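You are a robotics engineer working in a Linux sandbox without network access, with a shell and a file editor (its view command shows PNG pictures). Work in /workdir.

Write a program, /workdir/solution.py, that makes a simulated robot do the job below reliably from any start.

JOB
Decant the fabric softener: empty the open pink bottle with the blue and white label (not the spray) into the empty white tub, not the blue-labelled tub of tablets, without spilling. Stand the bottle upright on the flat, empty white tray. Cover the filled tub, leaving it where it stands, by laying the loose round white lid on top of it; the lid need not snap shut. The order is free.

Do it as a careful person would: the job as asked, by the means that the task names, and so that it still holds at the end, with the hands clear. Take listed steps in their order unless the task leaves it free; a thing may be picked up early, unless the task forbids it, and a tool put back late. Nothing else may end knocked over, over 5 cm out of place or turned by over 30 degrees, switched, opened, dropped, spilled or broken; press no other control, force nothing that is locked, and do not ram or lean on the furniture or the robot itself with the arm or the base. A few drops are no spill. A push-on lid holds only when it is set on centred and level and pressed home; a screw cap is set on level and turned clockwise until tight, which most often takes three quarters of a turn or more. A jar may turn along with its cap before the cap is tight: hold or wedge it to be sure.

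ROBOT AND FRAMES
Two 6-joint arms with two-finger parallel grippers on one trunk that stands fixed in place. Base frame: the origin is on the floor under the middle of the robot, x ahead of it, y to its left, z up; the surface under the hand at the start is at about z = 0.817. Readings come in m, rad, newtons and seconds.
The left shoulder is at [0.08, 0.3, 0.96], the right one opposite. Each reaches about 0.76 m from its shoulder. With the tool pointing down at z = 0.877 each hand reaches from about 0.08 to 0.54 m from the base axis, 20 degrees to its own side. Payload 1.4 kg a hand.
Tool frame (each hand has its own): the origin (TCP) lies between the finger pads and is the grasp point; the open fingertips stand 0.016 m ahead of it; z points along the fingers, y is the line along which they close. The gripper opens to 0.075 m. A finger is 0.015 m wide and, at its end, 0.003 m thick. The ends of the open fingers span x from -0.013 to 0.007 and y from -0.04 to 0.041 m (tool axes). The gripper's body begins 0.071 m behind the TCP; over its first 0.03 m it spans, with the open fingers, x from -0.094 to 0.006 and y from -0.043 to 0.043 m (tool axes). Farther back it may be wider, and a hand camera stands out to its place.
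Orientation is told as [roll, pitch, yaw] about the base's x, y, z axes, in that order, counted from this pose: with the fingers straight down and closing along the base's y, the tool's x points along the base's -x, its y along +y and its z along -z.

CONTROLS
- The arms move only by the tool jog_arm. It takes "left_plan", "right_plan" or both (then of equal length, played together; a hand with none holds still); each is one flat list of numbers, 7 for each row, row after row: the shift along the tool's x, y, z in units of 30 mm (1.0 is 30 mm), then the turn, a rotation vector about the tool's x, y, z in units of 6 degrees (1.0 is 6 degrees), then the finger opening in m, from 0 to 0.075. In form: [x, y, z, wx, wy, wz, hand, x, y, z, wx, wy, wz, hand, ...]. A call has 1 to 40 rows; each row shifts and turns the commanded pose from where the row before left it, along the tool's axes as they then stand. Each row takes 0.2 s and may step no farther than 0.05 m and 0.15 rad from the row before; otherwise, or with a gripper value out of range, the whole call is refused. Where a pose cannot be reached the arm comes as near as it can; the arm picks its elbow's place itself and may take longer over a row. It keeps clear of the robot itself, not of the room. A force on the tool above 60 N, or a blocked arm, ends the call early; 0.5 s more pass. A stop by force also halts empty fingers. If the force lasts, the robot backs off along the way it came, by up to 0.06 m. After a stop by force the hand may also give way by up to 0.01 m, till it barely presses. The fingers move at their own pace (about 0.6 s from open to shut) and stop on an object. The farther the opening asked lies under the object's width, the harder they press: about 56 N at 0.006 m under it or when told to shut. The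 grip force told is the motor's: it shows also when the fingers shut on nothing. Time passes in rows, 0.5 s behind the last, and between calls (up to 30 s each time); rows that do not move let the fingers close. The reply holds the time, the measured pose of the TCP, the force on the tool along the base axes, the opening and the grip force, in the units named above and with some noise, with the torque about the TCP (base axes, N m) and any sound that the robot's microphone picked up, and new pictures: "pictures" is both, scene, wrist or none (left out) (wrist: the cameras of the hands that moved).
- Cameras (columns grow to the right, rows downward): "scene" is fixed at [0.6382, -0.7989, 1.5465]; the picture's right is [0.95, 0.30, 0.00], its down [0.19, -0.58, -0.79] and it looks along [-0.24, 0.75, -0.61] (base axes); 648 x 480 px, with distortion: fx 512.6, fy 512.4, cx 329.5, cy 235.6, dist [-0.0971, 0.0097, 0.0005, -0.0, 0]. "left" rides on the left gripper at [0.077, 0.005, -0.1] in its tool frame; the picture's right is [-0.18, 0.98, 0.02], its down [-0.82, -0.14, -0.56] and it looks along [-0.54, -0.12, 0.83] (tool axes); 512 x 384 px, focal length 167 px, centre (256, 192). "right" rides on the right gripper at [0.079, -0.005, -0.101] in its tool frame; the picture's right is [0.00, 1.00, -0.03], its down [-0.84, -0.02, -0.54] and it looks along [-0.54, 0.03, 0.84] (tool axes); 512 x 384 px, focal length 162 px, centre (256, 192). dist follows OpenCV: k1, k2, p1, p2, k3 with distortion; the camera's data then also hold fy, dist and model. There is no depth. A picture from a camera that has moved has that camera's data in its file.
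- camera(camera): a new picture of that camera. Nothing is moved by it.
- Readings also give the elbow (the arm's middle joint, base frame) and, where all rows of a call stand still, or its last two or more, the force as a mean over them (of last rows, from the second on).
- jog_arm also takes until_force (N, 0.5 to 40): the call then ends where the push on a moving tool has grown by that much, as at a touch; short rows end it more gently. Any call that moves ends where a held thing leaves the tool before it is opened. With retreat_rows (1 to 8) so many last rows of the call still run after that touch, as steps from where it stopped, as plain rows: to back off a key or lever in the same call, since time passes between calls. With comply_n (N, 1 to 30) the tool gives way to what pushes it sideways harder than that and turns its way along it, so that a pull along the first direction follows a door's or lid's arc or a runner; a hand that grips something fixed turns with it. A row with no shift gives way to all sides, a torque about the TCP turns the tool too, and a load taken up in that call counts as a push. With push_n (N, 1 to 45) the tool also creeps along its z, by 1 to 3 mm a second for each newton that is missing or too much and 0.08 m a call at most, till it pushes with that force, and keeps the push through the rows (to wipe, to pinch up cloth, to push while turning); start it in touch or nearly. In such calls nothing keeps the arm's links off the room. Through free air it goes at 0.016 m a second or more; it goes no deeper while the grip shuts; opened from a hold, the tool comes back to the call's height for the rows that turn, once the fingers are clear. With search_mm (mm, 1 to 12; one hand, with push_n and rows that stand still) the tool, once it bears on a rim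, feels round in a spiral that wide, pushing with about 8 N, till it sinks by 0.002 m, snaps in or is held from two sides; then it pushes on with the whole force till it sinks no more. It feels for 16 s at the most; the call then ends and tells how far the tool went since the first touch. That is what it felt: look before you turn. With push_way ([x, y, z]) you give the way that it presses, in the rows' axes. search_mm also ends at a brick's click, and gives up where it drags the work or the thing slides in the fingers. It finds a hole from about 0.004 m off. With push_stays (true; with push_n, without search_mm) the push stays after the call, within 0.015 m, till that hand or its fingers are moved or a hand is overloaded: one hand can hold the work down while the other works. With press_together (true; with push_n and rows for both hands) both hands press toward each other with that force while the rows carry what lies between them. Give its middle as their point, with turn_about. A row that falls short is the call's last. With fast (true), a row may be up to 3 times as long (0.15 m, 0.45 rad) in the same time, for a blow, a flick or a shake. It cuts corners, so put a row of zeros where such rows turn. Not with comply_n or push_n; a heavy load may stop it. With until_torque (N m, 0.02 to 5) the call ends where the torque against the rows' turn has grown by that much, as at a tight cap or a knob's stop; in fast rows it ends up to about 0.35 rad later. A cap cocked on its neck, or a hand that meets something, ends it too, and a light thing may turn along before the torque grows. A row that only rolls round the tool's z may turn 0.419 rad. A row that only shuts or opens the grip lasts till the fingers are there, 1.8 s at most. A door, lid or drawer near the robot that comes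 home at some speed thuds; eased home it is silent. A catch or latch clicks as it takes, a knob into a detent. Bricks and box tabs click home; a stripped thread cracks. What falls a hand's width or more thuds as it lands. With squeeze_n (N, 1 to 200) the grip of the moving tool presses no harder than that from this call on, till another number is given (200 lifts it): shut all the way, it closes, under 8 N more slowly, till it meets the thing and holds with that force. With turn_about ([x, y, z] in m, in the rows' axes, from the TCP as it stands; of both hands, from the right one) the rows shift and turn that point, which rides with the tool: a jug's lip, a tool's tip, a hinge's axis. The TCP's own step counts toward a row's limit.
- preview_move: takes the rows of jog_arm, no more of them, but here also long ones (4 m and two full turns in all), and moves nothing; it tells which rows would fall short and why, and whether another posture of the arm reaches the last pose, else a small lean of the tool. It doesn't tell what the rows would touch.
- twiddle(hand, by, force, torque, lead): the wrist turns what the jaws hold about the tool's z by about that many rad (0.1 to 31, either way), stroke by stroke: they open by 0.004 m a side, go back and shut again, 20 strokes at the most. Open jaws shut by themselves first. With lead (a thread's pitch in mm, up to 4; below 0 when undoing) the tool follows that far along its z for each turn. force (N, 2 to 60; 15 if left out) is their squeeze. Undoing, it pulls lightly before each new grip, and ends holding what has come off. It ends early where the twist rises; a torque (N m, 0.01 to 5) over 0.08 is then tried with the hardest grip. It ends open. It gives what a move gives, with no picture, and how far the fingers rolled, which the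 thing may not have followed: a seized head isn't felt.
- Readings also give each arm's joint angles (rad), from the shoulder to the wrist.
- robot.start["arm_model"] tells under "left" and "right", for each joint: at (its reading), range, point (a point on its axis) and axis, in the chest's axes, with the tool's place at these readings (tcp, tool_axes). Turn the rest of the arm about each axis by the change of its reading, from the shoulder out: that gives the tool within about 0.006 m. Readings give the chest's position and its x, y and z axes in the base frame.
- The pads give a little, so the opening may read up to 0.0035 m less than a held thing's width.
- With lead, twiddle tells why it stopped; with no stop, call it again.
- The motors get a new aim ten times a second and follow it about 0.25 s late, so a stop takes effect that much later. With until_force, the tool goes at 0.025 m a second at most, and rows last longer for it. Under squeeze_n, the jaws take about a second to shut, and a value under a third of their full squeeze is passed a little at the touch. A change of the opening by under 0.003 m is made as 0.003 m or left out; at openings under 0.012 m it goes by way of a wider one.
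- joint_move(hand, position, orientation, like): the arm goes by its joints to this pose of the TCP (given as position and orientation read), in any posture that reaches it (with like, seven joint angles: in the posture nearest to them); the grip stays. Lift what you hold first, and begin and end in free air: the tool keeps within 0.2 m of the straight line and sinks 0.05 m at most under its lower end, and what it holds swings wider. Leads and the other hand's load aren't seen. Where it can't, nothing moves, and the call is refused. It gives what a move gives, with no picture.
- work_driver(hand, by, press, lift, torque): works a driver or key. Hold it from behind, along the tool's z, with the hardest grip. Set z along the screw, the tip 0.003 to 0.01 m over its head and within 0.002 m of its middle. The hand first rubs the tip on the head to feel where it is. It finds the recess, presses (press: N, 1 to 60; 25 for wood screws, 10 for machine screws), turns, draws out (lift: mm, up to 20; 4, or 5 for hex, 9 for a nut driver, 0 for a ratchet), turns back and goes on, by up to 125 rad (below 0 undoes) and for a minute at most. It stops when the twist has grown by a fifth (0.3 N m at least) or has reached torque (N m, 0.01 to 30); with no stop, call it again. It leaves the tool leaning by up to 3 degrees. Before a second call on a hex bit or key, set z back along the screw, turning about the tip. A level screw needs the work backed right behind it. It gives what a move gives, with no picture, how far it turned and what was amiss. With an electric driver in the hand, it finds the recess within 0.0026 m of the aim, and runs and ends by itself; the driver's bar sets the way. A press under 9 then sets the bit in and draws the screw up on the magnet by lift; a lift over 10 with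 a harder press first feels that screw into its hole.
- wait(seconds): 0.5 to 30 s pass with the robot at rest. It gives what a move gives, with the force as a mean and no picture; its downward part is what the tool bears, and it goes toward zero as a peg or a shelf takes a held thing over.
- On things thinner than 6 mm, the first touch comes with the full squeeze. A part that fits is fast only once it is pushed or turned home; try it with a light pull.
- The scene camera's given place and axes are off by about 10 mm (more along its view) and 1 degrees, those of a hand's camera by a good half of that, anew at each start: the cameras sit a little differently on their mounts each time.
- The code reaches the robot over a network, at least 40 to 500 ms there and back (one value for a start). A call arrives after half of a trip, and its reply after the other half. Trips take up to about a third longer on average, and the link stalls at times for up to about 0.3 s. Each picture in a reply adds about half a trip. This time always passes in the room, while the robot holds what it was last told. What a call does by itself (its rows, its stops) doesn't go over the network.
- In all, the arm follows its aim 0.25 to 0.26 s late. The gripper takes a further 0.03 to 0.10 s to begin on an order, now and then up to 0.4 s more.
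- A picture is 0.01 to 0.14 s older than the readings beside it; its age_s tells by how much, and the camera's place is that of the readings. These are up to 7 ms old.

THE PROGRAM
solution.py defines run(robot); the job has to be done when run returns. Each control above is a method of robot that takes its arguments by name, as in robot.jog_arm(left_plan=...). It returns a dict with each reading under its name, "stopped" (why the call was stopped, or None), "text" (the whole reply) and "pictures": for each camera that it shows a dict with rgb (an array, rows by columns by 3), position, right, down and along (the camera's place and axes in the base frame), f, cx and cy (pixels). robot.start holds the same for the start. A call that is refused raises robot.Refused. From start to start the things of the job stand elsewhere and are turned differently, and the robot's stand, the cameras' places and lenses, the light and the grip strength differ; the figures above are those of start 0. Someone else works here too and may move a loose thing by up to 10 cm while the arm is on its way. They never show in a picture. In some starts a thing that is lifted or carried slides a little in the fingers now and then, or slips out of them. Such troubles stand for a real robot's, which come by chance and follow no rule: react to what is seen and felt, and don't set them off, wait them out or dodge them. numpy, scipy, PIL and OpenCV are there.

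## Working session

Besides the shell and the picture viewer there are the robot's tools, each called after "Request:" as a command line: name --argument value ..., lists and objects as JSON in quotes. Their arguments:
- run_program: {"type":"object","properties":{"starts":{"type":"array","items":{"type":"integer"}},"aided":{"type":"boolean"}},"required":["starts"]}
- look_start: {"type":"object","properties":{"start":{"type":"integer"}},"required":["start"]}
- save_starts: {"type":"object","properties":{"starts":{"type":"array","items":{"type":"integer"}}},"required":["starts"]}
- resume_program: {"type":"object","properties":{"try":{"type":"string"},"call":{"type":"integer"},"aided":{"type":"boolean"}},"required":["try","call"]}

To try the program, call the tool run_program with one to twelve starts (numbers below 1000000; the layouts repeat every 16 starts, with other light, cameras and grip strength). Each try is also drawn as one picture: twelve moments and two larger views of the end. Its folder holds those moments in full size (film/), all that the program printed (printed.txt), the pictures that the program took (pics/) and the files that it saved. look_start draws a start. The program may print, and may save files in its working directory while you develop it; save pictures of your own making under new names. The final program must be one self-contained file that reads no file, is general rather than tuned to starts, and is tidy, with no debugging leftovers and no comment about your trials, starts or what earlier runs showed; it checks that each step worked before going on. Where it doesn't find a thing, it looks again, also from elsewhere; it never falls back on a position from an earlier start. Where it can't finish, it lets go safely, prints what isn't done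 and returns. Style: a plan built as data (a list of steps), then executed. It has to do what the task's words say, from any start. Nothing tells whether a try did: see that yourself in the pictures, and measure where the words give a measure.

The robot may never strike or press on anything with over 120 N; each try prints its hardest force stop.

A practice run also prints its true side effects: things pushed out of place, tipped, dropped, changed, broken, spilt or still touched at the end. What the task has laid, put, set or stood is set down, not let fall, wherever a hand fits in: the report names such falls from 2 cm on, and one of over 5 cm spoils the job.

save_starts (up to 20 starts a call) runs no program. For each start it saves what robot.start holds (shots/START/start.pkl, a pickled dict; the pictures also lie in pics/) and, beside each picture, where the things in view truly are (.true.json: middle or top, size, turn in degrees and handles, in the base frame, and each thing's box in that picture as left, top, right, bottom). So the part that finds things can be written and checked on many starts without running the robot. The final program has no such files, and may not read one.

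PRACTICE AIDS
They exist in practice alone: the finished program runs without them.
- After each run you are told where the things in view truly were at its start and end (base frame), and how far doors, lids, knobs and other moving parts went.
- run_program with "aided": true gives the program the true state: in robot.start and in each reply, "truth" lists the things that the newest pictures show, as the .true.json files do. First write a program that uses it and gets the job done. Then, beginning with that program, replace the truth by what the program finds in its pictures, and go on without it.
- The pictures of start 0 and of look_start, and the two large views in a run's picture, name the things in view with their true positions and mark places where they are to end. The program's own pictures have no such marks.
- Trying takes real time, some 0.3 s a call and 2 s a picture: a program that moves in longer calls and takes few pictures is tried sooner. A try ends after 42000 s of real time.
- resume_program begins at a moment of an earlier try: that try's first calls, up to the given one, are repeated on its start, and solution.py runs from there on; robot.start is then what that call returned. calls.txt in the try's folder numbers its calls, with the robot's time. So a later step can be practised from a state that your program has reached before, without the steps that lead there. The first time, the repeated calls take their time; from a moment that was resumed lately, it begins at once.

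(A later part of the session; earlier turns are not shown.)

```bash
cd /workdir && python3 -c "
import cv2,numpy as np,json
ims=[]
for i in range(16):
    T={t['name']:t for t in json.load(open(f'shots/{i}/pics/000_scene.true.json'))['things']}
    b=T['lid']['box']; cx=(b[0]+b[2])//2; cy=(b[1]+b[3])//2
    im=cv2.imread(f'shots/{i}/pics/000_scene.png'); im=cv2.copyMakeBorder(im,60,60,60,60,0)
    ims.append(cv2.resize(im[cy:cy+120,cx:cx+120],None,fx=2.7,fy=2.7,interpolation=cv2.INTER_CUBIC))
cv2.imwrite('v/lids.png',np.vstack([np.hstack(ims[4*k:4*k+4]) for k in range(4)]))
ims=[cv2.imread(f'shots/{i}/pics/000_right.png') for i in range(1,7)]
cv2.imwrite('v/rights.png',np.vstack([np.hstack(ims[3*k:3*k+3]) for k in range(2)]))
"
```

```text
(no output)
```

View /workdir/v/lids.png

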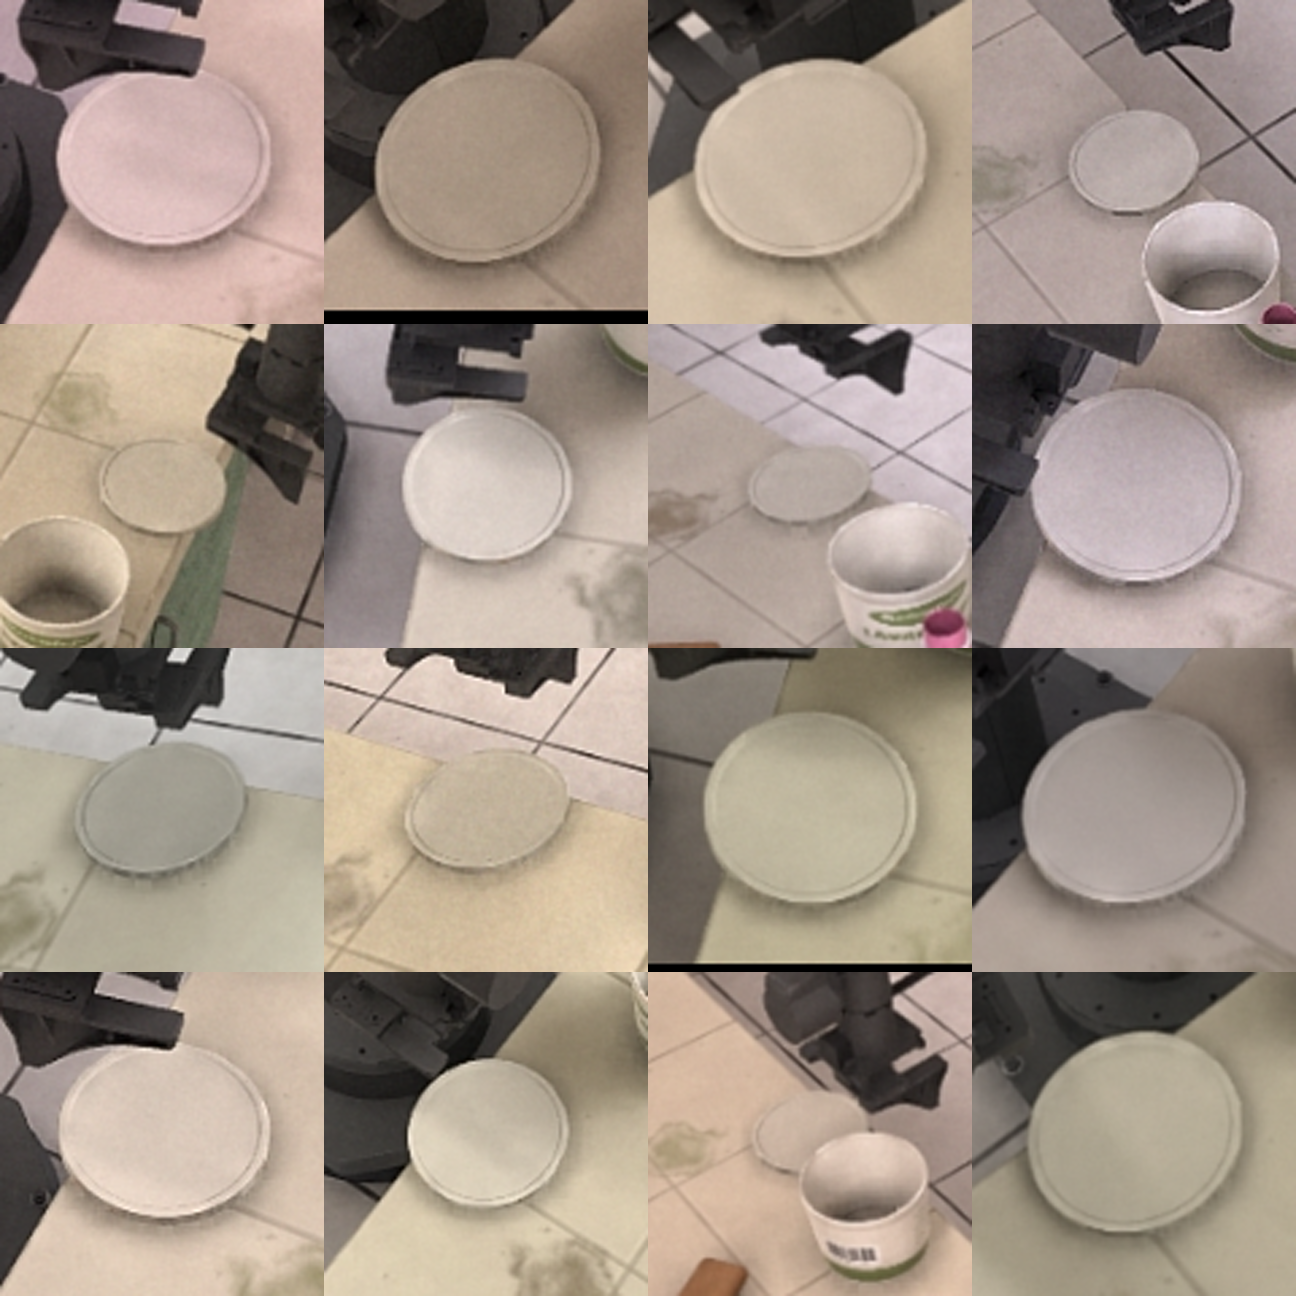

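View /workdir/v/rights.png

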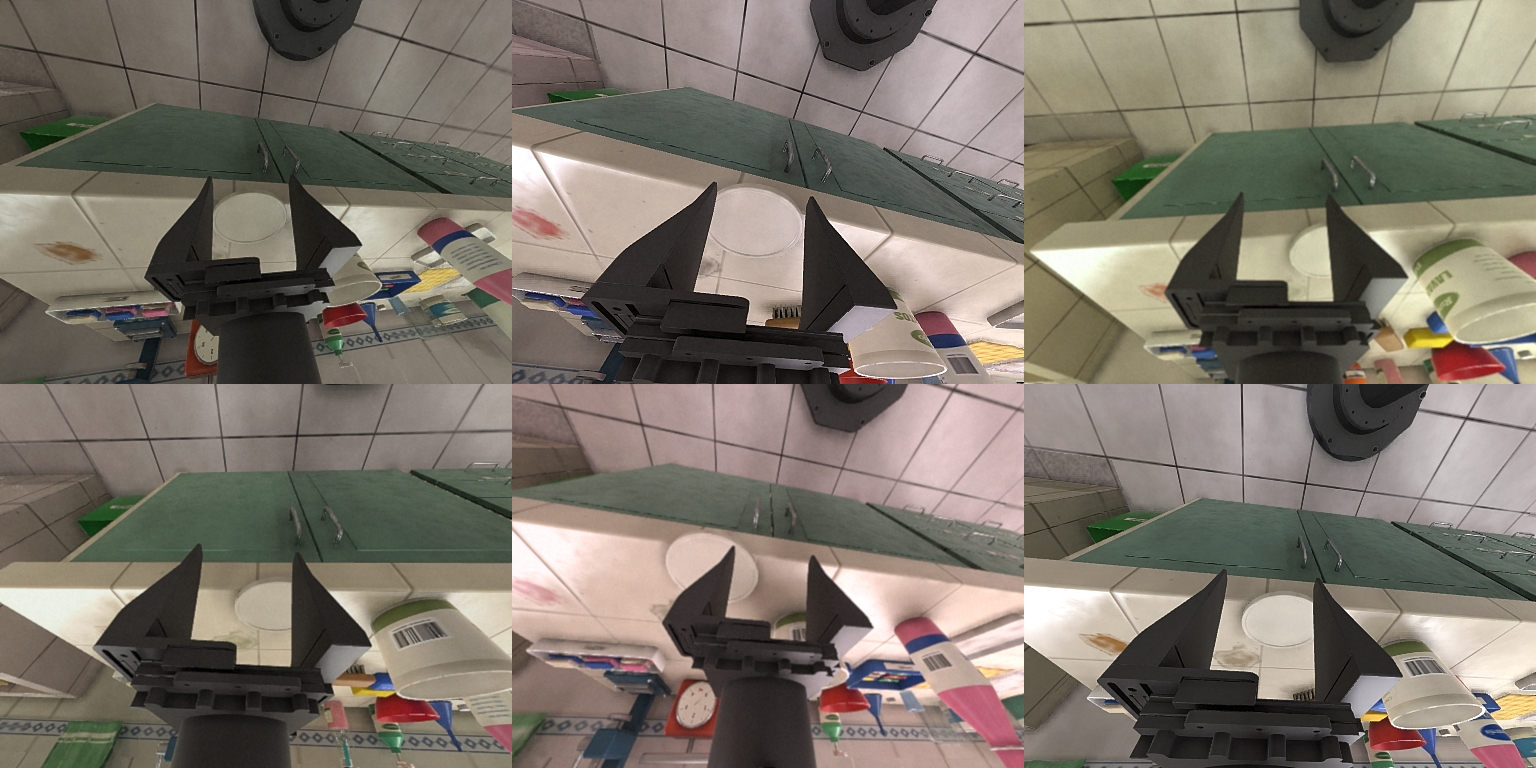

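```bash
mkdir -p /workdir/dev && cd /workdir/dev && cat > kin.py <<'EOF'
import numpy as np, pickle, time
from scipy.spatial.transform import Rotation as Rot
DOWN = np.diag([-1.0, 1.0, -1.0])
UP = np.array([0, 0, 1.0])
SIDE = {"left": 1.0, "right": -1.0}
L1, L2, L3, L4, OFFX, BEND = 0.264, 0.2522, 0.074, 0.1663, 0.044, 0.2403
LIM = np.array([[-2.58309, 3.01942], [-1.53589, 2.05949], [0.03491, 3.05433], [-1.53589, 1.53589], [0.03491, 3.10669], [-2.05949, 2.05949]])
def rv(v): return Rot.from_rotvec(v).as_matrix()
def unit(v): v=np.asarray(v,float); return v/np.linalg.norm(v)
def pose_of(r, h):
    return np.array(r[h+"_position"]), Rot.from_euler("xyz", r[h+"_orientation"]).as_matrix() @ DOWN
def ik(h, p, R):
    s = SIDE[h]
    w = p - L4*R[:,2] - OFFX*R[:,0] - np.array([0.06, 0.3*s, 0.96])
    az = np.arctan2(w[1], w[0])
    e = np.array([np.cos(az), np.sin(az), 0]); n = np.array([-e[1], e[0], 0])
    z = R[:,2]
    th = np.arctan2(z@e, z[2]) % (2*np.pi)
    yaw = np.arcsin(np.clip(z@n, -1, 1))
    a = w@e - 0.02 - L3*np.sin(th); b = w[2] - L3*np.cos(th)
    d = np.hypot(a, b)
    c = (d*d - L1*L1 - L2*L2)/(2*L1*L2)
    if abs(c) > 1: return None
    el = np.arccos(c)
    q2 = np.arctan2(a, b) - np.arctan2(L2*np.sin(el), L1+L2*np.cos(el))
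    q4 = el + BEND
    x0 = np.cos(th)*e - np.sin(th)*UP
    roll = np.arctan2(np.cross(x0, R[:,0])@z, x0@R[:,0])
    return np.array([-s*az, q2, q4, th-q2-q4, np.pi/2+s*yaw, -s*roll])
def fk(h, q):
    s = SIDE[h]; az=-s*q[0]
    e = np.array([np.cos(az), np.sin(az), 0]); n = np.array([-e[1], e[0], 0])
    dr = lambda t: np.sin(t)*e+np.cos(t)*UP
    th=q[1]+q[2]+q[3]
    w = np.array([0.06,0.3*s,0.96])+0.02*e+L1*dr(q[1])+L2*dr(q[1]+q[2]-BEND)+L3*dr(th)
    yaw=s*(q[4]-np.pi/2)
    z=np.cos(yaw)*dr(th)+np.sin(yaw)*n
    x=rv(-s*q[5]*z)@dr(th+np.pi/2)
    return w+L4*z+OFFX*x, np.column_stack([x,np.cross(z,x),z])
def margin(q): return -1 if q is None else float(np.minimum(q-LIM[:,0], LIM[:,1]-q).min())
def aim(az, pitch, roll=0.0):
    z=np.array([np.cos(az)*np.cos(pitch),np.sin(az)*np.cos(pitch),-np.sin(pitch)])
    y=np.array([-np.sin(az),np.cos(az),0])
    return np.column_stack([np.cross(y,z),y,z])@rv([0,0,roll])
def joints(r,h): return np.delete(np.array(r[h+"_joint angles"]),2)
EOF
cat > rig.py <<'EOF'
class Rig:
    def __init__(s, robot):
        s.robot=robot; s.last=robot.start; s.log=[('start',{},robot.start,None)]
        s.cmd={h:pose_of(robot.start,h) for h in SIDE}; s.open={h:0.075 for h in SIDE}; s.T={}
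        s.note(robot.start)
    def note(s,r):
        t=r.get('truth')
        if t:
            if isinstance(t,dict): t=t.get('things',[])
            for x in t: s.T[x['name']]=x
    def call(s,name,tag='',**kw):
        r=getattr(s.robot,name)(**kw); s.log.append((tag or name,kw,r,dict(s.cmd))); s.note(r)
        if 'left_position' in r or 'right_position' in r: s.last={**s.last,**r}
        return r
    def rows(s,h,poses,step=0.03,turn=0.12):
        p,R=s.cmd[h]; out=[]; ps=[]
        for p1,R1 in poses:
            w=Rot.from_matrix(R.T@R1).as_rotvec()
            n=max(1,int(np.ceil(max(np.linalg.norm(p1-p)/step,np.linalg.norm(w)/turn))))
            d=(p1-p)/n
            for i in range(n):
                out.append(list(R.T@d/0.03)+list(w/n/np.radians(6))+[s.open[h]])
                p=p+d; R=R@rv(w/n); ps.append((p,R))
        return out,ps
    def go(s,h,poses,step=0.03,turn=0.12,tag='',rest=0,**kw):
        rows,ps=s.rows(h,poses,step,turn)
        rows+= [[0]*6+[s.open[h]]]*rest; ps+=[ps[-1]]*rest
        for i in range(0,len(rows),40):
            s.cmd[h]=ps[min(i+40,len(rows))-1]
            k=dict(kw)
            if i+40<len(rows): k.pop('pictures',None)
            r=s.call('jog_arm',tag,**{h+'_plan':[float(x) for row in rows[i:i+40] for x in row]},**k)
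            if r['stopped']: print('STOP',r['stopped']); break
        p,R=pose_of(r,h); pc,Rc=s.cmd[h]
        print(len(s.log)-1,tag,h,'t',r['time'],'p',p.round(4),'err',((p-pc)*1000).round(1),np.degrees(Rot.from_matrix(R@Rc.T).as_rotvec()).round(1),'F',r[h+'_ft_force'],'op',r[h+'_opening'],r[h+'_grip_force'])
        return r
    def jgo(s,h,p,R,**kw):
        q0=ik(h,*s.cmd[h]); q1=ik(h,p,R)
        assert margin(q1)>0,(q1,p)
        n=int(np.ceil(np.abs(q1-q0).max()/0.1))+1
        return s.go(h,[fk(h,q0+(q1-q0)*k/n) for k in range(1,n+1)],step=0.045,turn=0.145,**kw)
    def grip(s,h,o,**kw):
        s.open[h]=o; return s.go(h,[s.cmd[h]],**kw)
    def save(s):
        pickle.dump(s.log,open('log.pkl','wb'))
EOF
cat > e1.py <<'EOF'
def run(robot):
    import os,sys
    print(os.getcwd(), os.cpu_count(), sys.version)
    g=Rig(robot); rad=np.radians
    try:
        print(type(robot.start['truth']), str(robot.start['truth'])[:300])
        r=g.call('preview_move',left_plan=[0,0,-1,0,0,0,0.075]); print(r)
        r=g.call('preview_move',left_plan=[-20,0,0,0,0,0,0.075]); print(r)
        for h in SIDE:
            p,R=g.cmd[h]
            for k in range(2): r=g.go(h,[(p,R)],tag='still')
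            r=g.go(h,[(p+[-0.05,0,0.12],R)],tag='up',pictures='wrist')
            for k in range(2): g.go(h,[g.cmd[h]],tag='still')
        print(r['text']); print([k for k in r])
        b=np.array(g.T['pink softener bottle']['centre']); z0=g.T['lid']['foot_top_z'][0]
        l=np.array(g.T['lid']['centre']); t=np.array(g.T['soap paste tub']['centre'])
        az=np.arctan2(b[1]-0.3,b[0]-0.06)
        for pitch,back,hz in [(60,0.15,0.15),(45,0.15,0.1),(30,0.15,0.08),(30,0.10,0.08),(30,0.06,0.08),(30,0.15,0.08)]:
            R=aim(az,rad(pitch)); g.jgo('left',np.array([b[0],b[1],z0+hz])-back*R[:,2],R,tag='lookb',rest=2,pictures='both')
        for pitch,roll,back,hz in [(90,0,0.12,0.0),(45,90,0.15,0.0),(20,90,0.15,0.0),(0,90,0.13,0.0),(0,90,0.095,0.0),(0,90,0.095,-0.04),(0,90,0.13,0.0),(45,0,0.18,0.0),(0,-90,0.13,0.0)]:
            R=aim(0,rad(pitch),rad(roll)); p=l+[0,0,hz]-back*R[:,2]
            print(ik('right',p,R))
            if margin(ik('right',p,R))>0: g.jgo('right',p,R,tag='lookl',rest=2,pictures='both')
    finally: g.save()
EOF
cat > mk.sh <<'EOF'
#!/bin/bash
cd /workdir/dev; cat kin.py rig.py "$@" > ../solution.py
EOF
chmod +x mk.sh; ./mk.sh e1.py; python3 -c "
from kin import *
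np.set_printoptions(precision=3,suppress=True)
s=pickle.load(open('../shots/0/start.pkl','rb'))
for h in SIDE:
    p,R=pose_of(s,h); q=ik(h,p,R); print(q,joints(s,h)); print(fk(h,q)[0]-p, np.abs(fk(h,q)[1]-R).max())
l=np.array([0.465,-0.332,0.822]);rad=np.radians
for pitch,roll,back,hz in [(90,0,0.12,0.0),(45,90,0.15,0.0),(20,90,0.15,0.0),(0,90,0.13,0.0),(0,90,0.095,0.0),(0,90,0.06,0.0),(10,90,0.06,0.0),(10,90,0.1,0.0),(0,90,0.095,-0.04),(0,90,0.13,0.0),(45,0,0.18,0.0),(0,-90,0.13,0.0)]:
    R=aim(0,rad(pitch),rad(roll)); p=l+[0,0,hz]-back*R[:,2]
    print(pitch,roll,back,ik('right',p,R),margin(ik('right',p,R)))
"
```

```text
[ 0.006  0.467  1.629  1.046  1.58  -0.004] [ 0.005  0.468  1.628  1.045  1.58  -0.005]
[ 0.  0. -0.] 3.9480839136495054e-16
[ 0.002  0.468  1.628  1.044  1.58  -0.003] [ 0.002  0.468  1.63   1.042  1.58  -0.003]
[-0.  0. -0.] 1.1102230246251565e-16
90 0 0.12 [-0.071  0.748  0.949  1.445  1.571 -0.071] 0.0909680757240594
45 90 0.15 [-0.397 -0.405  2.635  0.166  1.294  1.283] 0.4195484270735612
20 90 0.15 [-0.614  0.345  3.216 -1.572  0.999  1.334] -0.16197758115791272
0 90 0.13 [-0.61   1.657  2.821 -2.908  0.961  1.571] -1.3718380069209852
0 90 0.095 [-0.486  1.485  2.777 -2.692  1.084  1.571] -1.1557832160530064
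0 90 0.06 [-0.402  1.344  2.71  -2.483  1.169  1.571] -0.9474606339557068
10 90 0.06 [-0.395  1.029  2.856 -2.125  1.182  1.498] -0.58900407226977
10 90 0.1 [-0.489  1.153  2.98  -2.365  1.09   1.479] -0.8295615076062977
0 90 0.095 [-0.486  1.639  2.626 -2.694  1.084  1.571] -1.1580419477928114
0 90 0.13 [-0.61   1.657  2.821 -2.908  0.961  1.571] -1.3718380069209852
45 0 0.18 [-0.166 -0.502  2.475  0.389  1.454 -0.118] 0.5791044013618891
0 -90 0.13 [ 0.11   1.813  2.839 -3.082  1.681 -1.571] -1.5457093730221956
```

```bash
cd /workdir/dev && python3 -c "
from kin import *
np.set_printoptions(precision=2,suppress=True,linewidth=200)
rad=np.radians
azs=range(-90,91,10)
print('      ',' '.join('%3d'%a for a in azs))
for h in ['right','left']:
  for nm,l in [('lid',[0.465,-0.332,0.822]),('lid',[0.516,-0.284,0.815]),('lid',[0.53,-0.217,0.83]),('lid',[0.464,-0.379,0.826]),('tub',[0.509,-0.071,0.92]),('tub',[0.634,-0.05,0.93]),('tub',[0.549,-0.187,0.93]),('tub',[0.595,-0.219,0.92])]:
    for roll in (90,-90):
        o=[]
        for az in azs:
            m=-1
            for pitch in range(-5,60):
                R=aim(rad(az),rad(pitch),rad(roll)); p=np.array(l)-(np.array([0.06,0,0]) if nm=='lid' else 0.06*R[:,2])
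                if margin(ik(h,p,R))>0.03: m=pitch;break
            o.append(m)
        print(h[0],nm,' '.join('%3d'%a for a in o),l,roll)
"
```

```text
       -90 -80 -70 -60 -50 -40 -30 -20 -10   0  10  20  30  40  50  60  70  80  90
r lid  11   5   1  -1  -1  21  25  27  27  25  21  16  10   6   2   2   9  18  28 [0.465, -0.332, 0.822] 90
r lid  17   8   3   2   6  11  16  21  25  27  27  25  20  -1  -1   1   5  12  -1 [0.465, -0.332, 0.822] -90
r lid  -1  -1  -1  -1   7  13  19  22  23  23  20  17  12   8   4   1   4  12  25 [0.516, -0.284, 0.815] 90
r lid  31  17   6   3   2   6  10  15  19  22  23  23  20  16  10   4  -1  -1  -1 [0.516, -0.284, 0.815] -90
r lid  -1  -1  -1  -1   2   6  11  16  18  19  19  16  13   9   5   2   1   4  14 [0.53, -0.217, 0.83] 90
r lid  51  36  19   5   0   2   4   8  12  16  18  19  19  17  13   8   3  -1  -1 [0.53, -0.217, 0.83] -90
r lid   7   2  -1  -1  18  23  26  26  24  21  16  11   6   3   4   7  16  26  37 [0.464, -0.379, 0.826] 90
r lid  11   3   1   5   9  14  19  23  25  26  25  21  14  -1  -1   4  10  -1  -1 [0.464, -0.379, 0.826] -90
r tub  -1  -1  -1  -1  -1  -1   0   0   2   4   5   5   5   3   1  -1  -3  -2   4 [0.509, -0.071, 0.92] 90
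r tub  -1  -1  -1  -1  -1  15  -2  -3  -2   0   2   4   5   5   4   3   1   0  -1 [0.509, -0.071, 0.92] -90
r tub  -1  -1  -1  -1  -1  -3  -5  -5  -5  -5  -5  -5  -5  -5  -5  -5  -5  -5  -1 [0.634, -0.05, 0.93] 90
r tub  -1  -1  -1  -1  -1   0  -5  -5  -5  -5  -5  -5  -5  -5  -5  -5  -5  -5  -1 [0.634, -0.05, 0.93] -90
r tub  -1  -1  -1  -1  -1   0   0   2   4   4   4   3   1  -1  -2  -3  -2  16  -1 [0.549, -0.187, 0.93] 90
r tub  -1  -1  -1  -1   4  -2  -3  -2   0   2   4   4   4   3   1   0   0  -1  -1 [0.549, -0.187, 0.93] -90
r tub  -1  -1  -1  -1  -1  -1   0   1   3   3   2   1  -1  -3  -5  -4  -1  -1  -1 [0.595, -0.219, 0.92] 90
r tub  -1  -1  -1  -1  -3  -5  -4  -3  -1   1   3   3   2   1  -1  -1  -1  -1  -1 [0.595, -0.219, 0.92] -90
l lid  -5  -5  -5  -5  -5  -1  -1  -1  -1  -1  -1  -1  -1  -1  -1  -1  -1  -1  -1 [0.465, -0.332, 0.822] 90
l lid  -1  -4  -5  -5  -5  -5  -5  -5   0  -1  -1  -1  -1  -1  -1  -1  -1  -1  -1 [0.465, -0.332, 0.822] -90
l lid  -5  -5  -5  -5  -5  -5  -2  -1  -1  -1  -1  -1  -1  -1  -1  -1  -1  -1  -1 [0.516, -0.284, 0.815] 90
l lid  -1  -4  -5  -5  -5  -5  -5  -5  -5  -1  -1  -1  -1  -1  -1  -1  -1  -1  -1 [0.516, -0.284, 0.815] -90
l lid  -5  -5  -5  -5  -5  -5  -5  -5  -5  -1  -1  -1  -1  -1  -1  -1  -1  -1  -1 [0.53, -0.217, 0.83] 90
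l lid  -5  -5  -5  -5  -5  -5  -5  -5  -5  -5  -5  -1  -1  -1  -1  -1  -1  -1  -1 [0.53, -0.217, 0.83] -90
l lid   2  -2  -1  -1  -1  -1  -1  -1  -1  -1  -1  -1  -1  -1  -1  -1  -1  -1  -1 [0.464, -0.379, 0.826] 90
l lid  -1  -1  -1   2  -2   0  -1  -1  -1  -1  -1  -1  -1  -1  -1  -1  -1  -1  -1 [0.464, -0.379, 0.826] -90
l tub  -3  -3  -2  -1   0  -1  -2  -4  -5  -5  -5  -3  -1  -1  -1  -1  -1  -1  -1 [0.509, -0.071, 0.92] 90
l tub  -5  -5  -5  -5  -3  -1   0  -1  -2  -3  -3  -2  -1  -1  -1  -1  -1  -1  -1 [0.509, -0.071, 0.92] -90
l tub  -5  -5  -5  -5  -5  -5  -5  -5  -5  -5  -5  -5  -1  -1  -1  -1  -1  -1  -1 [0.634, -0.05, 0.93] 90
l tub  -1  -5  -5  -5  -5  -5  -5  -5  -5  -5  -5  -5  -5  -1  -1  -1  -1  -1  -1 [0.634, -0.05, 0.93] -90
l tub  -5  -5  -5  -5  -5  -5  -5  -5  -5  -5  -1  -1  -1  -1  -1  -1  -1  -1  -1 [0.549, -0.187, 0.93] 90
l tub  -5  -5  -5  -5  -5  -5  -5  -5  -5  -5  -5  -5  -1  -1  -1  -1  -1  -1  -1 [0.549, -0.187, 0.93] -90
l tub  -5  -5  -5  -5  -5  -5  -5  -5  -4  -1  -1  -1  -1  -1  -1  -1  -1  -1  -1 [0.595, -0.219, 0.92] 90
l tub  -1  -1  -5  -5  -5  -5  -5  -5  -5  -5  -5  -1  -1  -1  -1  -1  -1  -1  -1 [0.595, -0.219, 0.92] -90
```

```bash
cd /workdir/dev && python3 - <<'EOF'
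s=open('e1.py').read()
i=s.index("        for pitch,roll,back,hz in [(90")
s=s[:i]+'''        for az,pitch,roll,back,hz in [(0,90,0,0.12,0.0),(0,60,0,0.10,0.0),(20,45,90,0.12,0.0),(35,20,90,0.09,0.0),(35,0,90,0.09,0.0),(35,0,90,0.04,0.0),(35,0,90,0.04,-0.05),(35,0,90,0.08,0.0),(35,0,90,0.08,0.05)]:
            while True:
                R=aim(rad(az),rad(pitch),rad(roll)); p=l+[-0.06,0,hz]-back*R[:,2]
                if margin(ik('right',p,R))>0.04 or pitch>90: break
                pitch+=1
            print(az,pitch,roll,ik('right',p,R))
            if pitch<=90: g.jgo('right',p,R,tag='lookl',rest=2,pictures='both')
    finally: g.save()
'''
open('e1.py','w').write(s)
EOF
./mk.sh e1.py
```

```text
(no output)
```

Request:
run_program --starts '[0]' --aided true

```text
start 0: the program crashed; ended at 13 s after 12 calls; force stops 0; side effects: none; picture: runs/002_start0/film.png
truly, at the start (base frame, m): pink softener bottle middle [0.628, 0.057, 0.911], turned 9.0 degrees; soap paste tub middle [0.509, -0.071, 0.866], turned 144.0 degrees; enamel soap tray middle [0.615, 0.24, 0.825], turned 156.0 degrees; lid middle [0.465, -0.332, 0.822], turned 175.0 degrees; scrub brush middle [0.701, -0.168, 0.836], turned -150.0 degrees; jaw of peg tray one middle [0.774, 0.192, 0.826], turned to -0.0 degrees (shut 0.0, open 17.0); red clothes peg middle [0.783, 0.188, 0.826], turned -98.0 degrees; jaw of peg tray two middle [0.766, 0.101, 0.826], turned to -0.0 degrees (shut 0.0, open 17.0); jaw of peg tray three middle [0.804, 0.189, 0.826], turned to -0.0 degrees (shut 0.0, open 17.0); beige clothes peg middle [0.776, 0.099, 0.826], turned -93.0 degrees; green clothes peg middle [0.813, 0.186, 0.826], turned -95.0 degrees; tablet drawer middle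 [0.698, 0.516, 0.646], slid to 0.0 (shut 0.0, open 0.368); wad of soap ends middle [0.762, -0.559, 0.839], turned -95.0 degrees
truly, at the end (base frame, m): pink softener bottle middle [0.628, 0.057, 0.911], turned 9.0 degrees; soap paste tub middle [0.509, -0.071, 0.866], turned 144.0 degrees; enamel soap tray middle [0.615, 0.24, 0.825], turned 156.0 degrees; lid middle [0.465, -0.332, 0.822], turned 175.0 degrees; scrub brush middle [0.701, -0.168, 0.836], turned -150.0 degrees
truly, parts that move: jaw of peg tray one turns from 0 (shut) to 17 (open) degrees: -0 at the start, -0 to -0 on the way, -0 at the end; jaw of peg tray two turns from 0 (shut) to 17 (open) degrees: -0 at the start, -0 to -0 on the way, -0 at the end; jaw of peg tray three turns from 0 (shut) to 17 (open) degrees: -0 at the start, -0 to -0 on the way, -0 at the end; tablet drawer slides from 0 (shut) to 368 (open) mm: 0 at the start, 0 to 0 on the way, 0 at the end
] [ 0.   0.7 -0.2] F [1.1, 0.0, -0.4] op 0.0749 0.1
8 still right t 7.7 p [ 0.3975 -0.3009  0.8842] err [0.1 0.1 0. ] [ 0.  -0.1  0.1] F [-0.3, 0.3, 0.5] op 0.0749 0.1
9 still right t 8.8 p [ 0.3975 -0.3009  0.8842] err [0.1 0.1 0. ] [ 0.  -0.1  0.1] F [-0.2, 1.2, -0.1] op 0.0749 0.1
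10 up right t 10.6 p [ 0.3463 -0.301   0.9983] err [-1.1  0.  -5.9] [0.1 0.6 0.1] F [4.3, 0.0, -0.7] op 0.0749 0.1
11 still right t 11.8 p [ 0.3465 -0.3015  0.9983] err [-0.9 -0.5 -5.9] [0.1 0.6 0.1] F [1.3, -0.4, -2.3] op 0.0749 0.1
12 still right t 12.9 p [ 0.3465 -0.3015  0.9983] err [-0.9 -0.5 -5.9] [0.1 0.6 0.1] F [1.1, 0.0, -1.0] op 0.0749 0.0
time: 10.6
left_position: [0.347, 0.2992, 1.0005]
left_orientation: [0.009, 0.012, -0.014]
left_ft_force: [0.6, 1.7, -1.2]
left_moment: [0.02, 0.0, -0.03]
left_opening: 0.0749
left_grip_force: 0.0
left_joint angles: [0.009, 0.241, 0.0, 1.477, 1.438, 1.58, -0.005]
left_elbow: [0.143, 0.2989, 1.2158]
right_position: [0.3463, -0.301, 0.9983]
right_orientation: [-0.008, 0.01, 0.007]
right_ft_force: [4.3, 0.0, -0.7]
right_moment: [0.0, -0.05, 0.05]
right_opening: 0.0749
right_grip_force: 0.1
right_joint angles: [0.002, 0.236, 0.0, 1.492, 1.426, 1.58, -0.005]
right_elbow: [0.1409, -0.3, 1.2171]
right joints allow a turn about the tool's z of: [2.094, -2.094]
chest position: [-0.0, 0.0, 0.96]
chest axes: [[1.0, 0.0, 0.0], [0.0, 1.0, 0.0], [0.0, 0.0, 1.0]]
['stopped', 'text', 'time', 'left_position', 'left_orientation', 'left_ft_force', 'left_moment', 'left_opening', 'left_grip_force', 'left_joint angles', 'left_elbow', 'right_position', 'right_orientation', 'right_ft_force', 'right_moment', 'right_opening', 'right_grip_force', 'right_joint angles', 'right_elbow', "right joints allow a turn about the tool's z of", 'chest position', 'chest axes', 'truth', 'pictures']
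Traceback (most recent call last):
  File "solution.py", line 109, in run
    R=aim(az,rad(pitch)); g.jgo('left',np.array([b[0],b[1],z0+hz])-back*R[:,2],R,tag='lookb',rest=2,pictures='both')
                          ~~~~~^^^^^^^^^^^^^^^^^^^^^^^^^^^^^^^^^^^^^^^^^^^^^^^^^^^^^^^^^^^^^^^^^^^^^^^^^^^^^^^^^^^^^
  File "solution.py", line 84, in jgo
    assert margin(q1)>0,(q1,p)
           ^^^^^^^^^^^^
AssertionError: (None, array([0.5590453 , 0.08649999, 1.09690381]))
```

```bash
cd /workdir && head -c 2600 runs/002_start0/printed.txt; ls -R runs/002_start0 | head -40; cat runs/002_start0/calls.txt | head; cd dev; sed -i 's/\[(60,0.15,0.15),(45,0.15,0.1),(30,0.15,0.08)/[(40,0.15,0.1),(30,0.15,0.08)/' e1.py; ./mk.sh e1.py
```

```text
/workdir/runs/002_start0 2 3.13.15 (main, Aug  5 2026, 12:25:43) [GCC 15.3.0]
<class 'list'> [{'name': 'pink softener bottle', 'centre': [0.628, 0.057, 0.911], 'size': [0.067, 0.067, 0.188], 'yaw': 9.0, 'tilt': 0, 'foot_top_z': [0.817, 1.005]}, {'name': 'soap paste tub', 'centre': [0.509, -0.071, 0.866], 'size': [0.122, 0.122, 0.097], 'yaw': 144.0, 'tilt': 0, 'foot_top_z': [0.817, 0.914]}, 
{'stopped': None, 'text': 'every row is in reach', 'every row is in reach': '', 'truth': [{'name': 'pink softener bottle', 'centre': [0.628, 0.057, 0.911], 'size': [0.067, 0.067, 0.188], 'yaw': 9.0, 'tilt': 0, 'foot_top_z': [0.817, 1.005]}, {'name': 'soap paste tub', 'centre': [0.509, -0.071, 0.866], 'size': [0.122, 0.122, 0.097], 'yaw': 144.0, 'tilt': 0, 'foot_top_z': [0.817, 0.914]}, {'name': 'enamel soap tray', 'centre': [0.615, 0.24, 0.825], 'size': [0.17, 0.14, 0.016], 'yaw': 156.0, 'tilt': 0, 'foot_top_z': [0.817, 0.833]}, {'name': 'lid', 'centre': [0.465, -0.332, 0.822], 'size': [0.13, 0.13, 0.01], 'yaw': 175.0, 'tilt': 0, 'foot_top_z': [0.817, 0.826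]}, {'name': 'scrub brush', 'centre': [0.701, -0.168, 0.836], 'size': [0.13, 0.05, 0.038], 'yaw': -150.0, 'tilt': 0, 'foot_top_z': [0.817, 0.855]}, {'name': 'jaw of peg tray one', 'centre': [0.774, 0.192, 0.826], 'moves': 'turns', 'axis': [0.06, -0.01, 1.0], 'pivot': [0.778, 0.189, 0.826], 'now': -0.0, 'shut_open': [0.0, 17.0]}, {'name': 'red clothes peg', 'centre': [0.783, 0.188, 0.826], 'size': [0.074, 0.008, 0.01], 'yaw': -98.0, 'tilt': 4, 'foot_top_z': [0.821, 0.832]}, {'name': 'jaw of peg tray two', 'centre': [0.766, 0.101, 0.826], 'moves': 'turns', 'axis': [0.06, 0.0, 1.0], 'pivot': [0.771, 0.099, 0.826], 'now': -0.0, 'shut_open': [0.0, 17.0]}, {'name': 'jaw of peg tray three', 'centre': [0.804, 0.189, 0.826], 'moves': 'turns', 'axis': [0.06, -0.01, 1.0], 'pivot': [0.808, 0.186, 0.826], 'now': -0.0, 'shut_open': [0.0, 17.0]}, {'name': 'beige clothes peg', 'centre': [0.776, 0.099, 0.826], 'size': [0.074, 0.008, 0.01], 'yaw': -93.0, 'tilt': 4, 'foot_top_z': [0.821, 0.832]}, {'name': 'green clothes peg', 'centre': [0.813, 0.186, 0.826], 'size': [0.074, 0.008, 0.01], 'yaw': -95.0, 'tilt': 4, 'foot_top_z': [0.821, 0.832]}, {'name': 'tablet drawer', 'centre': [0.698, 0.516, 0.646], 'handles': [[0.494, 0.532, 0.646]], 'moves': 'slides', 'axis': [-1.0, 0.08, 0.0], 'now': 0.0, 'shut_open': [0.0, 0.368]}, {'name': 'wad of soap ends', 'centre': [0.762, -0.559, 0.839], 'size': [0.073, 0.048, 0.036], 'yaw': -95.0, 'tilt': 0, 'foot_top_z': [0.821, 0.857]}], 'pictures': {}}
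{'stopped': None, 'text': 'left hand would fall shoruns/002_start0:
calls.txt
film
film.png
log.pkl
pics
printed.txt
solution.py

runs/002_start0/film:
00_0s.png
01_0s.png
02_6s.png
03_6s.png
04_6s.png
05_6s.png
06_12s.png
07_12s.png
08_12s.png
09_12s.png
10_13s.png
11_13s.png

runs/002_start0/pics:
000_left.json
000_left.png
000_right.json
000_right.png
000_scene.json
000_scene.png
005_left.json
005_left.png
011_right.json
011_right.png
1 0.2 s preview_move
2 0.5 s preview_move
3 1.6 s jog_arm
4 2.6 s jog_arm
5 4.4 s jog_arm
6 5.6 s jog_arm
7 6.7 s jog_arm
8 7.7 s jog_arm
9 8.8 s jog_arm
10 10.6 s jog_arm
```

Request:
run_program --starts '[0]' --aided true

```text
start 0: the program ran to its end; ended at 54 s after 26 calls; force stops 0; side effects: none; picture: runs/003_start0/film.png
truly, at the start (base frame, m): pink softener bottle middle [0.628, 0.057, 0.911], turned 9.0 degrees; soap paste tub middle [0.509, -0.071, 0.866], turned 144.0 degrees; enamel soap tray middle [0.615, 0.24, 0.825], turned 156.0 degrees; lid middle [0.465, -0.332, 0.822], turned 175.0 degrees; scrub brush middle [0.701, -0.168, 0.836], turned -150.0 degrees; jaw of peg tray one middle [0.774, 0.192, 0.826], turned to -0.0 degrees (shut 0.0, open 17.0); red clothes peg middle [0.783, 0.188, 0.826], turned -98.0 degrees; jaw of peg tray two middle [0.766, 0.101, 0.826], turned to -0.0 degrees (shut 0.0, open 17.0); jaw of peg tray three middle [0.804, 0.189, 0.826], turned to -0.0 degrees (shut 0.0, open 17.0); beige clothes peg middle [0.776, 0.099, 0.826], turned -93.0 degrees; green clothes peg middle [0.813, 0.186, 0.826], turned -95.0 degrees; tablet drawer middle [0.698, 0.516, 0.646], slid to 0.0 (shut 0.0, open 0.368); wad of soap ends middle [0.762, -0.559, 0.839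], turned -95.0 degrees
truly, at the end (base frame, m): pink softener bottle middle [0.628, 0.057, 0.911], turned 9.0 degrees; soap paste tub middle [0.509, -0.071, 0.866], turned 144.0 degrees; enamel soap tray middle [0.615, 0.24, 0.825], turned 156.0 degrees; lid middle [0.465, -0.332, 0.822], turned 175.0 degrees; jaw of peg tray two middle [0.766, 0.101, 0.826], turned to -0.0 degrees (shut 0.0, open 17.0); beige clothes peg middle [0.776, 0.099, 0.826], turned -93.0 degrees; jaw of peg tray one middle [0.774, 0.192, 0.826], turned to -0.0 degrees (shut 0.0, open 17.0); red clothes peg middle [0.783, 0.188, 0.826], turned -98.0 degrees; jaw of peg tray four middle [0.797, 0.099, 0.826], turned to -0.0 degrees (shut 0.0, open 17.0); yellow clothes peg middle [0.806, 0.096, 0.826], turned -97.0 degrees; jaw of peg tray three middle [0.804, 0.189, 0.826], turned to -0.0 degrees (shut 0.0, open 17.0); peg tray middle [0.819, 0.14, 0.834], turned -95.0 degrees; green clothes peg middle [0.813, 0.186, 0.826], turned -95.0 degrees; blue soap bar middle [0.789, -0.042, 0.832], turned -94.0 degrees; jaw of peg tray six middle [0.826, 0.097, 0.826], turned to -0.0 degrees (shut 0.0, open 17.0); beige clothes peg middle [0.836, 0.094, 0.826], turned -94.0 degrees
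truly, parts that move: jaw of peg tray one turns from 0 (shut) to 17 (open) degrees: -0 at the start, -0 to -0 on the way, -0 at the end; jaw of peg tray two turns from 0 (shut) to 17 (open) degrees: -0 at the start, -0 to -0 on the way, -0 at the end; jaw of peg tray three turns from 0 (shut) to 17 (open) degrees: -0 at the start, -0 to -0 on the way, -0 at the end; tablet drawer slides from 0 (shut) to 368 (open) mm: 0 at the start, 0 to 0 on the way, 0 at the end; jaw of peg tray four turns from 0 (shut) to 17 (open) degrees: -0 at the start, -0 to -0 on the way, -0 at the end; jaw of peg tray six turns from 0 (shut) to 17 (open) degrees: -0 at the start, -0 to -0 on the way, -0 at the end
rn about the tool's z of", 'chest position', 'chest axes', 'truth', 'pictures']
13 lookb left t 16.5 p [0.5223 0.1035 1.0176] err [-0.1  1.3  4.2] [-0.2 -0.4  0.2] F [-0.3, 1.1, 0.8] op 0.0749 0.1
14 lookb left t 19.3 p [0.5101 0.1087 0.9679] err [ 1.5  0.6 -4.1] [ 0.3  0.9 -0.1] F [3.9, -1.6, 0.0] op 0.0749 0.0
15 lookb left t 21.5 p [0.5449 0.0928 0.9461] err [-3.5  1.7 -0.9] [ 0.2  0.6 -0. ] F [-3.4, 1.4, -0.9] op 0.0749 0.0
16 lookb left t 23.6 p [0.5777 0.0788 0.9279] err [-2.5  1.4  0.9] [ 0.1  0.4 -0. ] F [-5.1, 1.9, -0.2] op 0.0749 0.1
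17 lookb left t 26.2 p [0.5124 0.107  0.971 ] err [ 3.8 -1.1 -1. ] [-0.1 -0.1 -0. ] F [2.9, -0.7, 0.3] op 0.0749 0.0
0 90 0 [-0.0820774   0.46541693  1.39970852  1.27646721  1.57079633 -0.0820774 ]
18 lookl right t 28.6 p [ 0.4004 -0.331   0.9433] err [-4.6  1.   1.3] [-0.2 -0.   0.2] F [-4.4, 0.6, -0.6] op 0.0749 0.0
0 60 0 [-0.12733036 -0.16524084  2.3056764   0.48107089  1.50726031 -0.11042019]
19 lookl right t 32.4 p [ 0.3549 -0.3316  0.9078] err [-0.1  0.4 -0.8] [0.1 0.4 0.1] F [3.4, 0.6, 1.9] op 0.0749 0.1
20 45 90 [-0.69846509 -0.18316651  2.53093187  0.33041071  0.91158923  0.68434197]
20 lookl right t 37.5 p [ 0.3254 -0.361   0.9053] err [ 0.1  0.  -1.6] [-0.4  0.5  0.1] F [2.0, -1.2, 0.1] op 0.0749 0.1
35 20 90 [-0.87283355  0.41984807  2.44665202  0.04049704  0.35933571  0.24996258]
21 lookl right t 40.7 p [ 0.3345 -0.3791  0.8527] err [-1.2  1.4 -0.1] [-0.2  0.3  0.1] F [-0.2, 1.8, 1.5] op 0.0749 0.0
35 4 90 [-0.92794853  0.73369886  2.48618851 -0.50719765  0.07677955  0.43001988]
22 lookl right t 43.6 p [ 0.3311 -0.3821  0.828 ] err [-0.4  1.4 -0.3] [-0.2  0.6  0.2] F [-1.0, 1.1, 2.7] op 0.0749 0.1
35 6 90 [-0.74301841  0.8822934   2.56238636 -1.41958545  0.24050921  1.12791092]
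23 lookl right t 47.4 p [ 0.3726 -0.3549  0.8277] err [ 0.2 -0.1  1.5] [-0.  -0.5  0.2] F [-0.3, -1.2, 1.7] op 0.0749 0.0
35 7 90 [-0.74156896  1.09048583  2.46632222 -1.47036827  0.24973995  1.06856159]
24 lookl right t 49.8 p [ 0.3734 -0.3552  0.7788] err [ 0.9 -0.4  1.9] [ 0.  -0.4  0.4] F [-2.4, -0.6, 2.9] op 0.0749 0.1
35 2 90 [-0.89250912  0.94343007  2.56057253 -1.45499762  0.07591011  1.09376498]
25 lookl right t 51.4 p [ 0.358  -0.364   0.7958] err [ 18.5  13.9 -29. ] [-0.6  3.3  0.1] F [0.5, -1.4, -3.9] op 0.0749 0.0
35 2 90 [-0.89250912  0.67445802  2.63541623 -1.26086927  0.07591011  1.09376498]
26 lookl right t 53.7 p [ 0.3601 -0.3652  0.8459] err [ 20.6  12.7 -28.9] [-1.6  2.1 -0. ] F [1.7, 0.9, -3.8] op 0.0749 0.2
```

```bash
cd /workdir && cat > dev/mont.py <<'EOF'
import cv2,numpy as np,sys,pickle
def mont(ims,cols,out,scale=1.0,labels=None):
    ims=[cv2.resize(i,None,fx=scale,fy=scale,interpolation=cv2.INTER_CUBIC if scale>1 else cv2.INTER_AREA) for i in ims]
    H=max(i.shape[0] for i in ims); W=max(i.shape[1] for i in ims)
    ims=[cv2.copyMakeBorder(i,0,H-i.shape[0],0,W-i.shape[1],0) for i in ims]
    if labels:
        for i,l in zip(ims,labels): cv2.putText(i,str(l),(4,16),0,0.55,(0,255,255),1,cv2.LINE_AA)
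    while len(ims)%cols: ims.append(np.zeros_like(ims[0]))
    cv2.imwrite(out,np.vstack([np.hstack(ims[k:k+cols]) for k in range(0,len(ims),cols)]))
if __name__=='__main__':
    run,cols,scale=sys.argv[1],int(sys.argv[2]),float(sys.argv[3])
    L=pickle.load(open(run+'/log.pkl','rb'))
    ims=[L[int(a[:-1])][2]['pictures'][{'s':'scene','l':'left','r':'right'}[a[-1]]]['rgb'][:,:,::-1] for a in sys.argv[4:]]
    mont(ims,cols,'/workdir/v/m.png',scale,[a+' '+str(L[int(a[:-1])][0]) for a in sys.argv[4:]])
EOF
python3 -c "
import pickle
L=pickle.load(open('runs/003_start0/log.pkl','rb'))
print(L[2][2]['text'])
for i in (24,25,26): print(i,[l for l in L[i][2]['text'].split('\n') if not l.startswith(('left','chest'))])
print([t for t in L[22][2]['truth'] if t['name']=='lid'])
"; ls runs/003_start0/pics | tr '\n' ' '; python3 dev/mont.py runs/003_start0 3 1 13l 15l 16l 18r 19r 20r 22r 23r 24r
```

```text
left hand would fall short: row 1 (row 1: joint 4 at its end (1 is at the shoulder); short by 0.473 m and 0.0 rad; no clear posture reaches the last pose from here)
24 ['time: 49.8', 'right_position: [0.3734, -0.3552, 0.7788]', 'right_orientation: [1.454, -0.003, -0.953]', 'right_ft_force: [-2.4, -0.6, 2.9]', 'right_mean force: [-1.8, -1.19, 3.37]', 'right_moment: [0.05, 0.01, 0.03]', 'right_opening: 0.0749', 'right_grip_force: 0.1', 'right_joint angles: [-0.74, 1.086, 0.0, 2.463, -1.471, 0.243, 1.073]', 'right_elbow: [0.247, -0.471, 1.083]', "right joints allow a turn about the tool's z of: [0.698, -1.047]"]
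25 ['time: 51.4', 'right_position: [0.358, -0.364, 0.7958]', 'right_orientation: [1.483, 0.024, -0.958]', 'right_ft_force: [0.5, -1.4, -3.9]', 'right_moment: [0.04, 0.08, -0.01]', 'right_opening: 0.0749', 'right_grip_force: 0.0', 'right_joint angles: [-0.805, 1.033, 0.0, 2.508, -1.449, 0.175, 1.08]', 'right_elbow: [0.2309, -0.478, 1.0949]', "right hand out of reach, approached as far as the arm can: row 2 (row 2: the arm would meet the robot's body; short by 0.012 m and 0.017 rad)", "right joints allow a turn about the tool's z of: [0.0, -0.175]"]
26 ['time: 53.7', 'right_position: [0.3601, -0.3652, 0.8459]', 'right_orientation: [1.489, -0.002, -0.96]', 'right_ft_force: [1.7, 0.9, -3.8]', 'right_mean force: [1.99, 0.67, -3.85]', 'right_moment: [-0.04, -0.05, -0.01]', 'right_opening: 0.0749', 'right_grip_force: 0.2', 'right_joint angles: [-0.803, 0.789, 0.0, 2.594, -1.33, 0.176, 1.094]', 'right_elbow: [0.204, -0.4488, 1.1462]', "right joints allow a turn about the tool's z of: [0.349, -2.094]"]
[{'name': 'lid', 'centre': [0.465, -0.332, 0.822], 'size': [0.13, 0.13, 0.01], 'yaw': 175.0, 'tilt': 0, 'foot_top_z': [0.817, 0.826]}]
000_left.json 000_left.png 000_right.json 000_right.png 000_scene.json 000_scene.png 005_left.json 005_left.png 011_right.json 011_right.png 015_left.json 015_left.png 015_scene.json 015_scene.png 016_left.json 016_left.png 016_scene.json 016_scene.png 017_left.json 017_left.png 017_scene.json 017_scene.png 018_left.json 018_left.png 018_scene.json 018_scene.png 019_left.json 019_left.png 019_scene.json 019_scene.png 020_right.json 020_right.png 020_scene.json 020_scene.png 021_right.json 021_right.png 021_scene.json 021_scene.png 022_right.json 022_right.png 022_scene.json 022_scene.png 023_right.json 023_right.png 023_scene.json 023_scene.png 024_right.json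 024_right.png 024_scene.json 024_scene.png 025_right.json 025_right.png 025_scene.json 025_scene.png 026_right.json 026_right.png 026_scene.json 026_scene.png 027_right.json 027_right.png 027_scene.json 027_scene.png 028_right.json 028_right.png 028_scene.json 028_scene.png 
```

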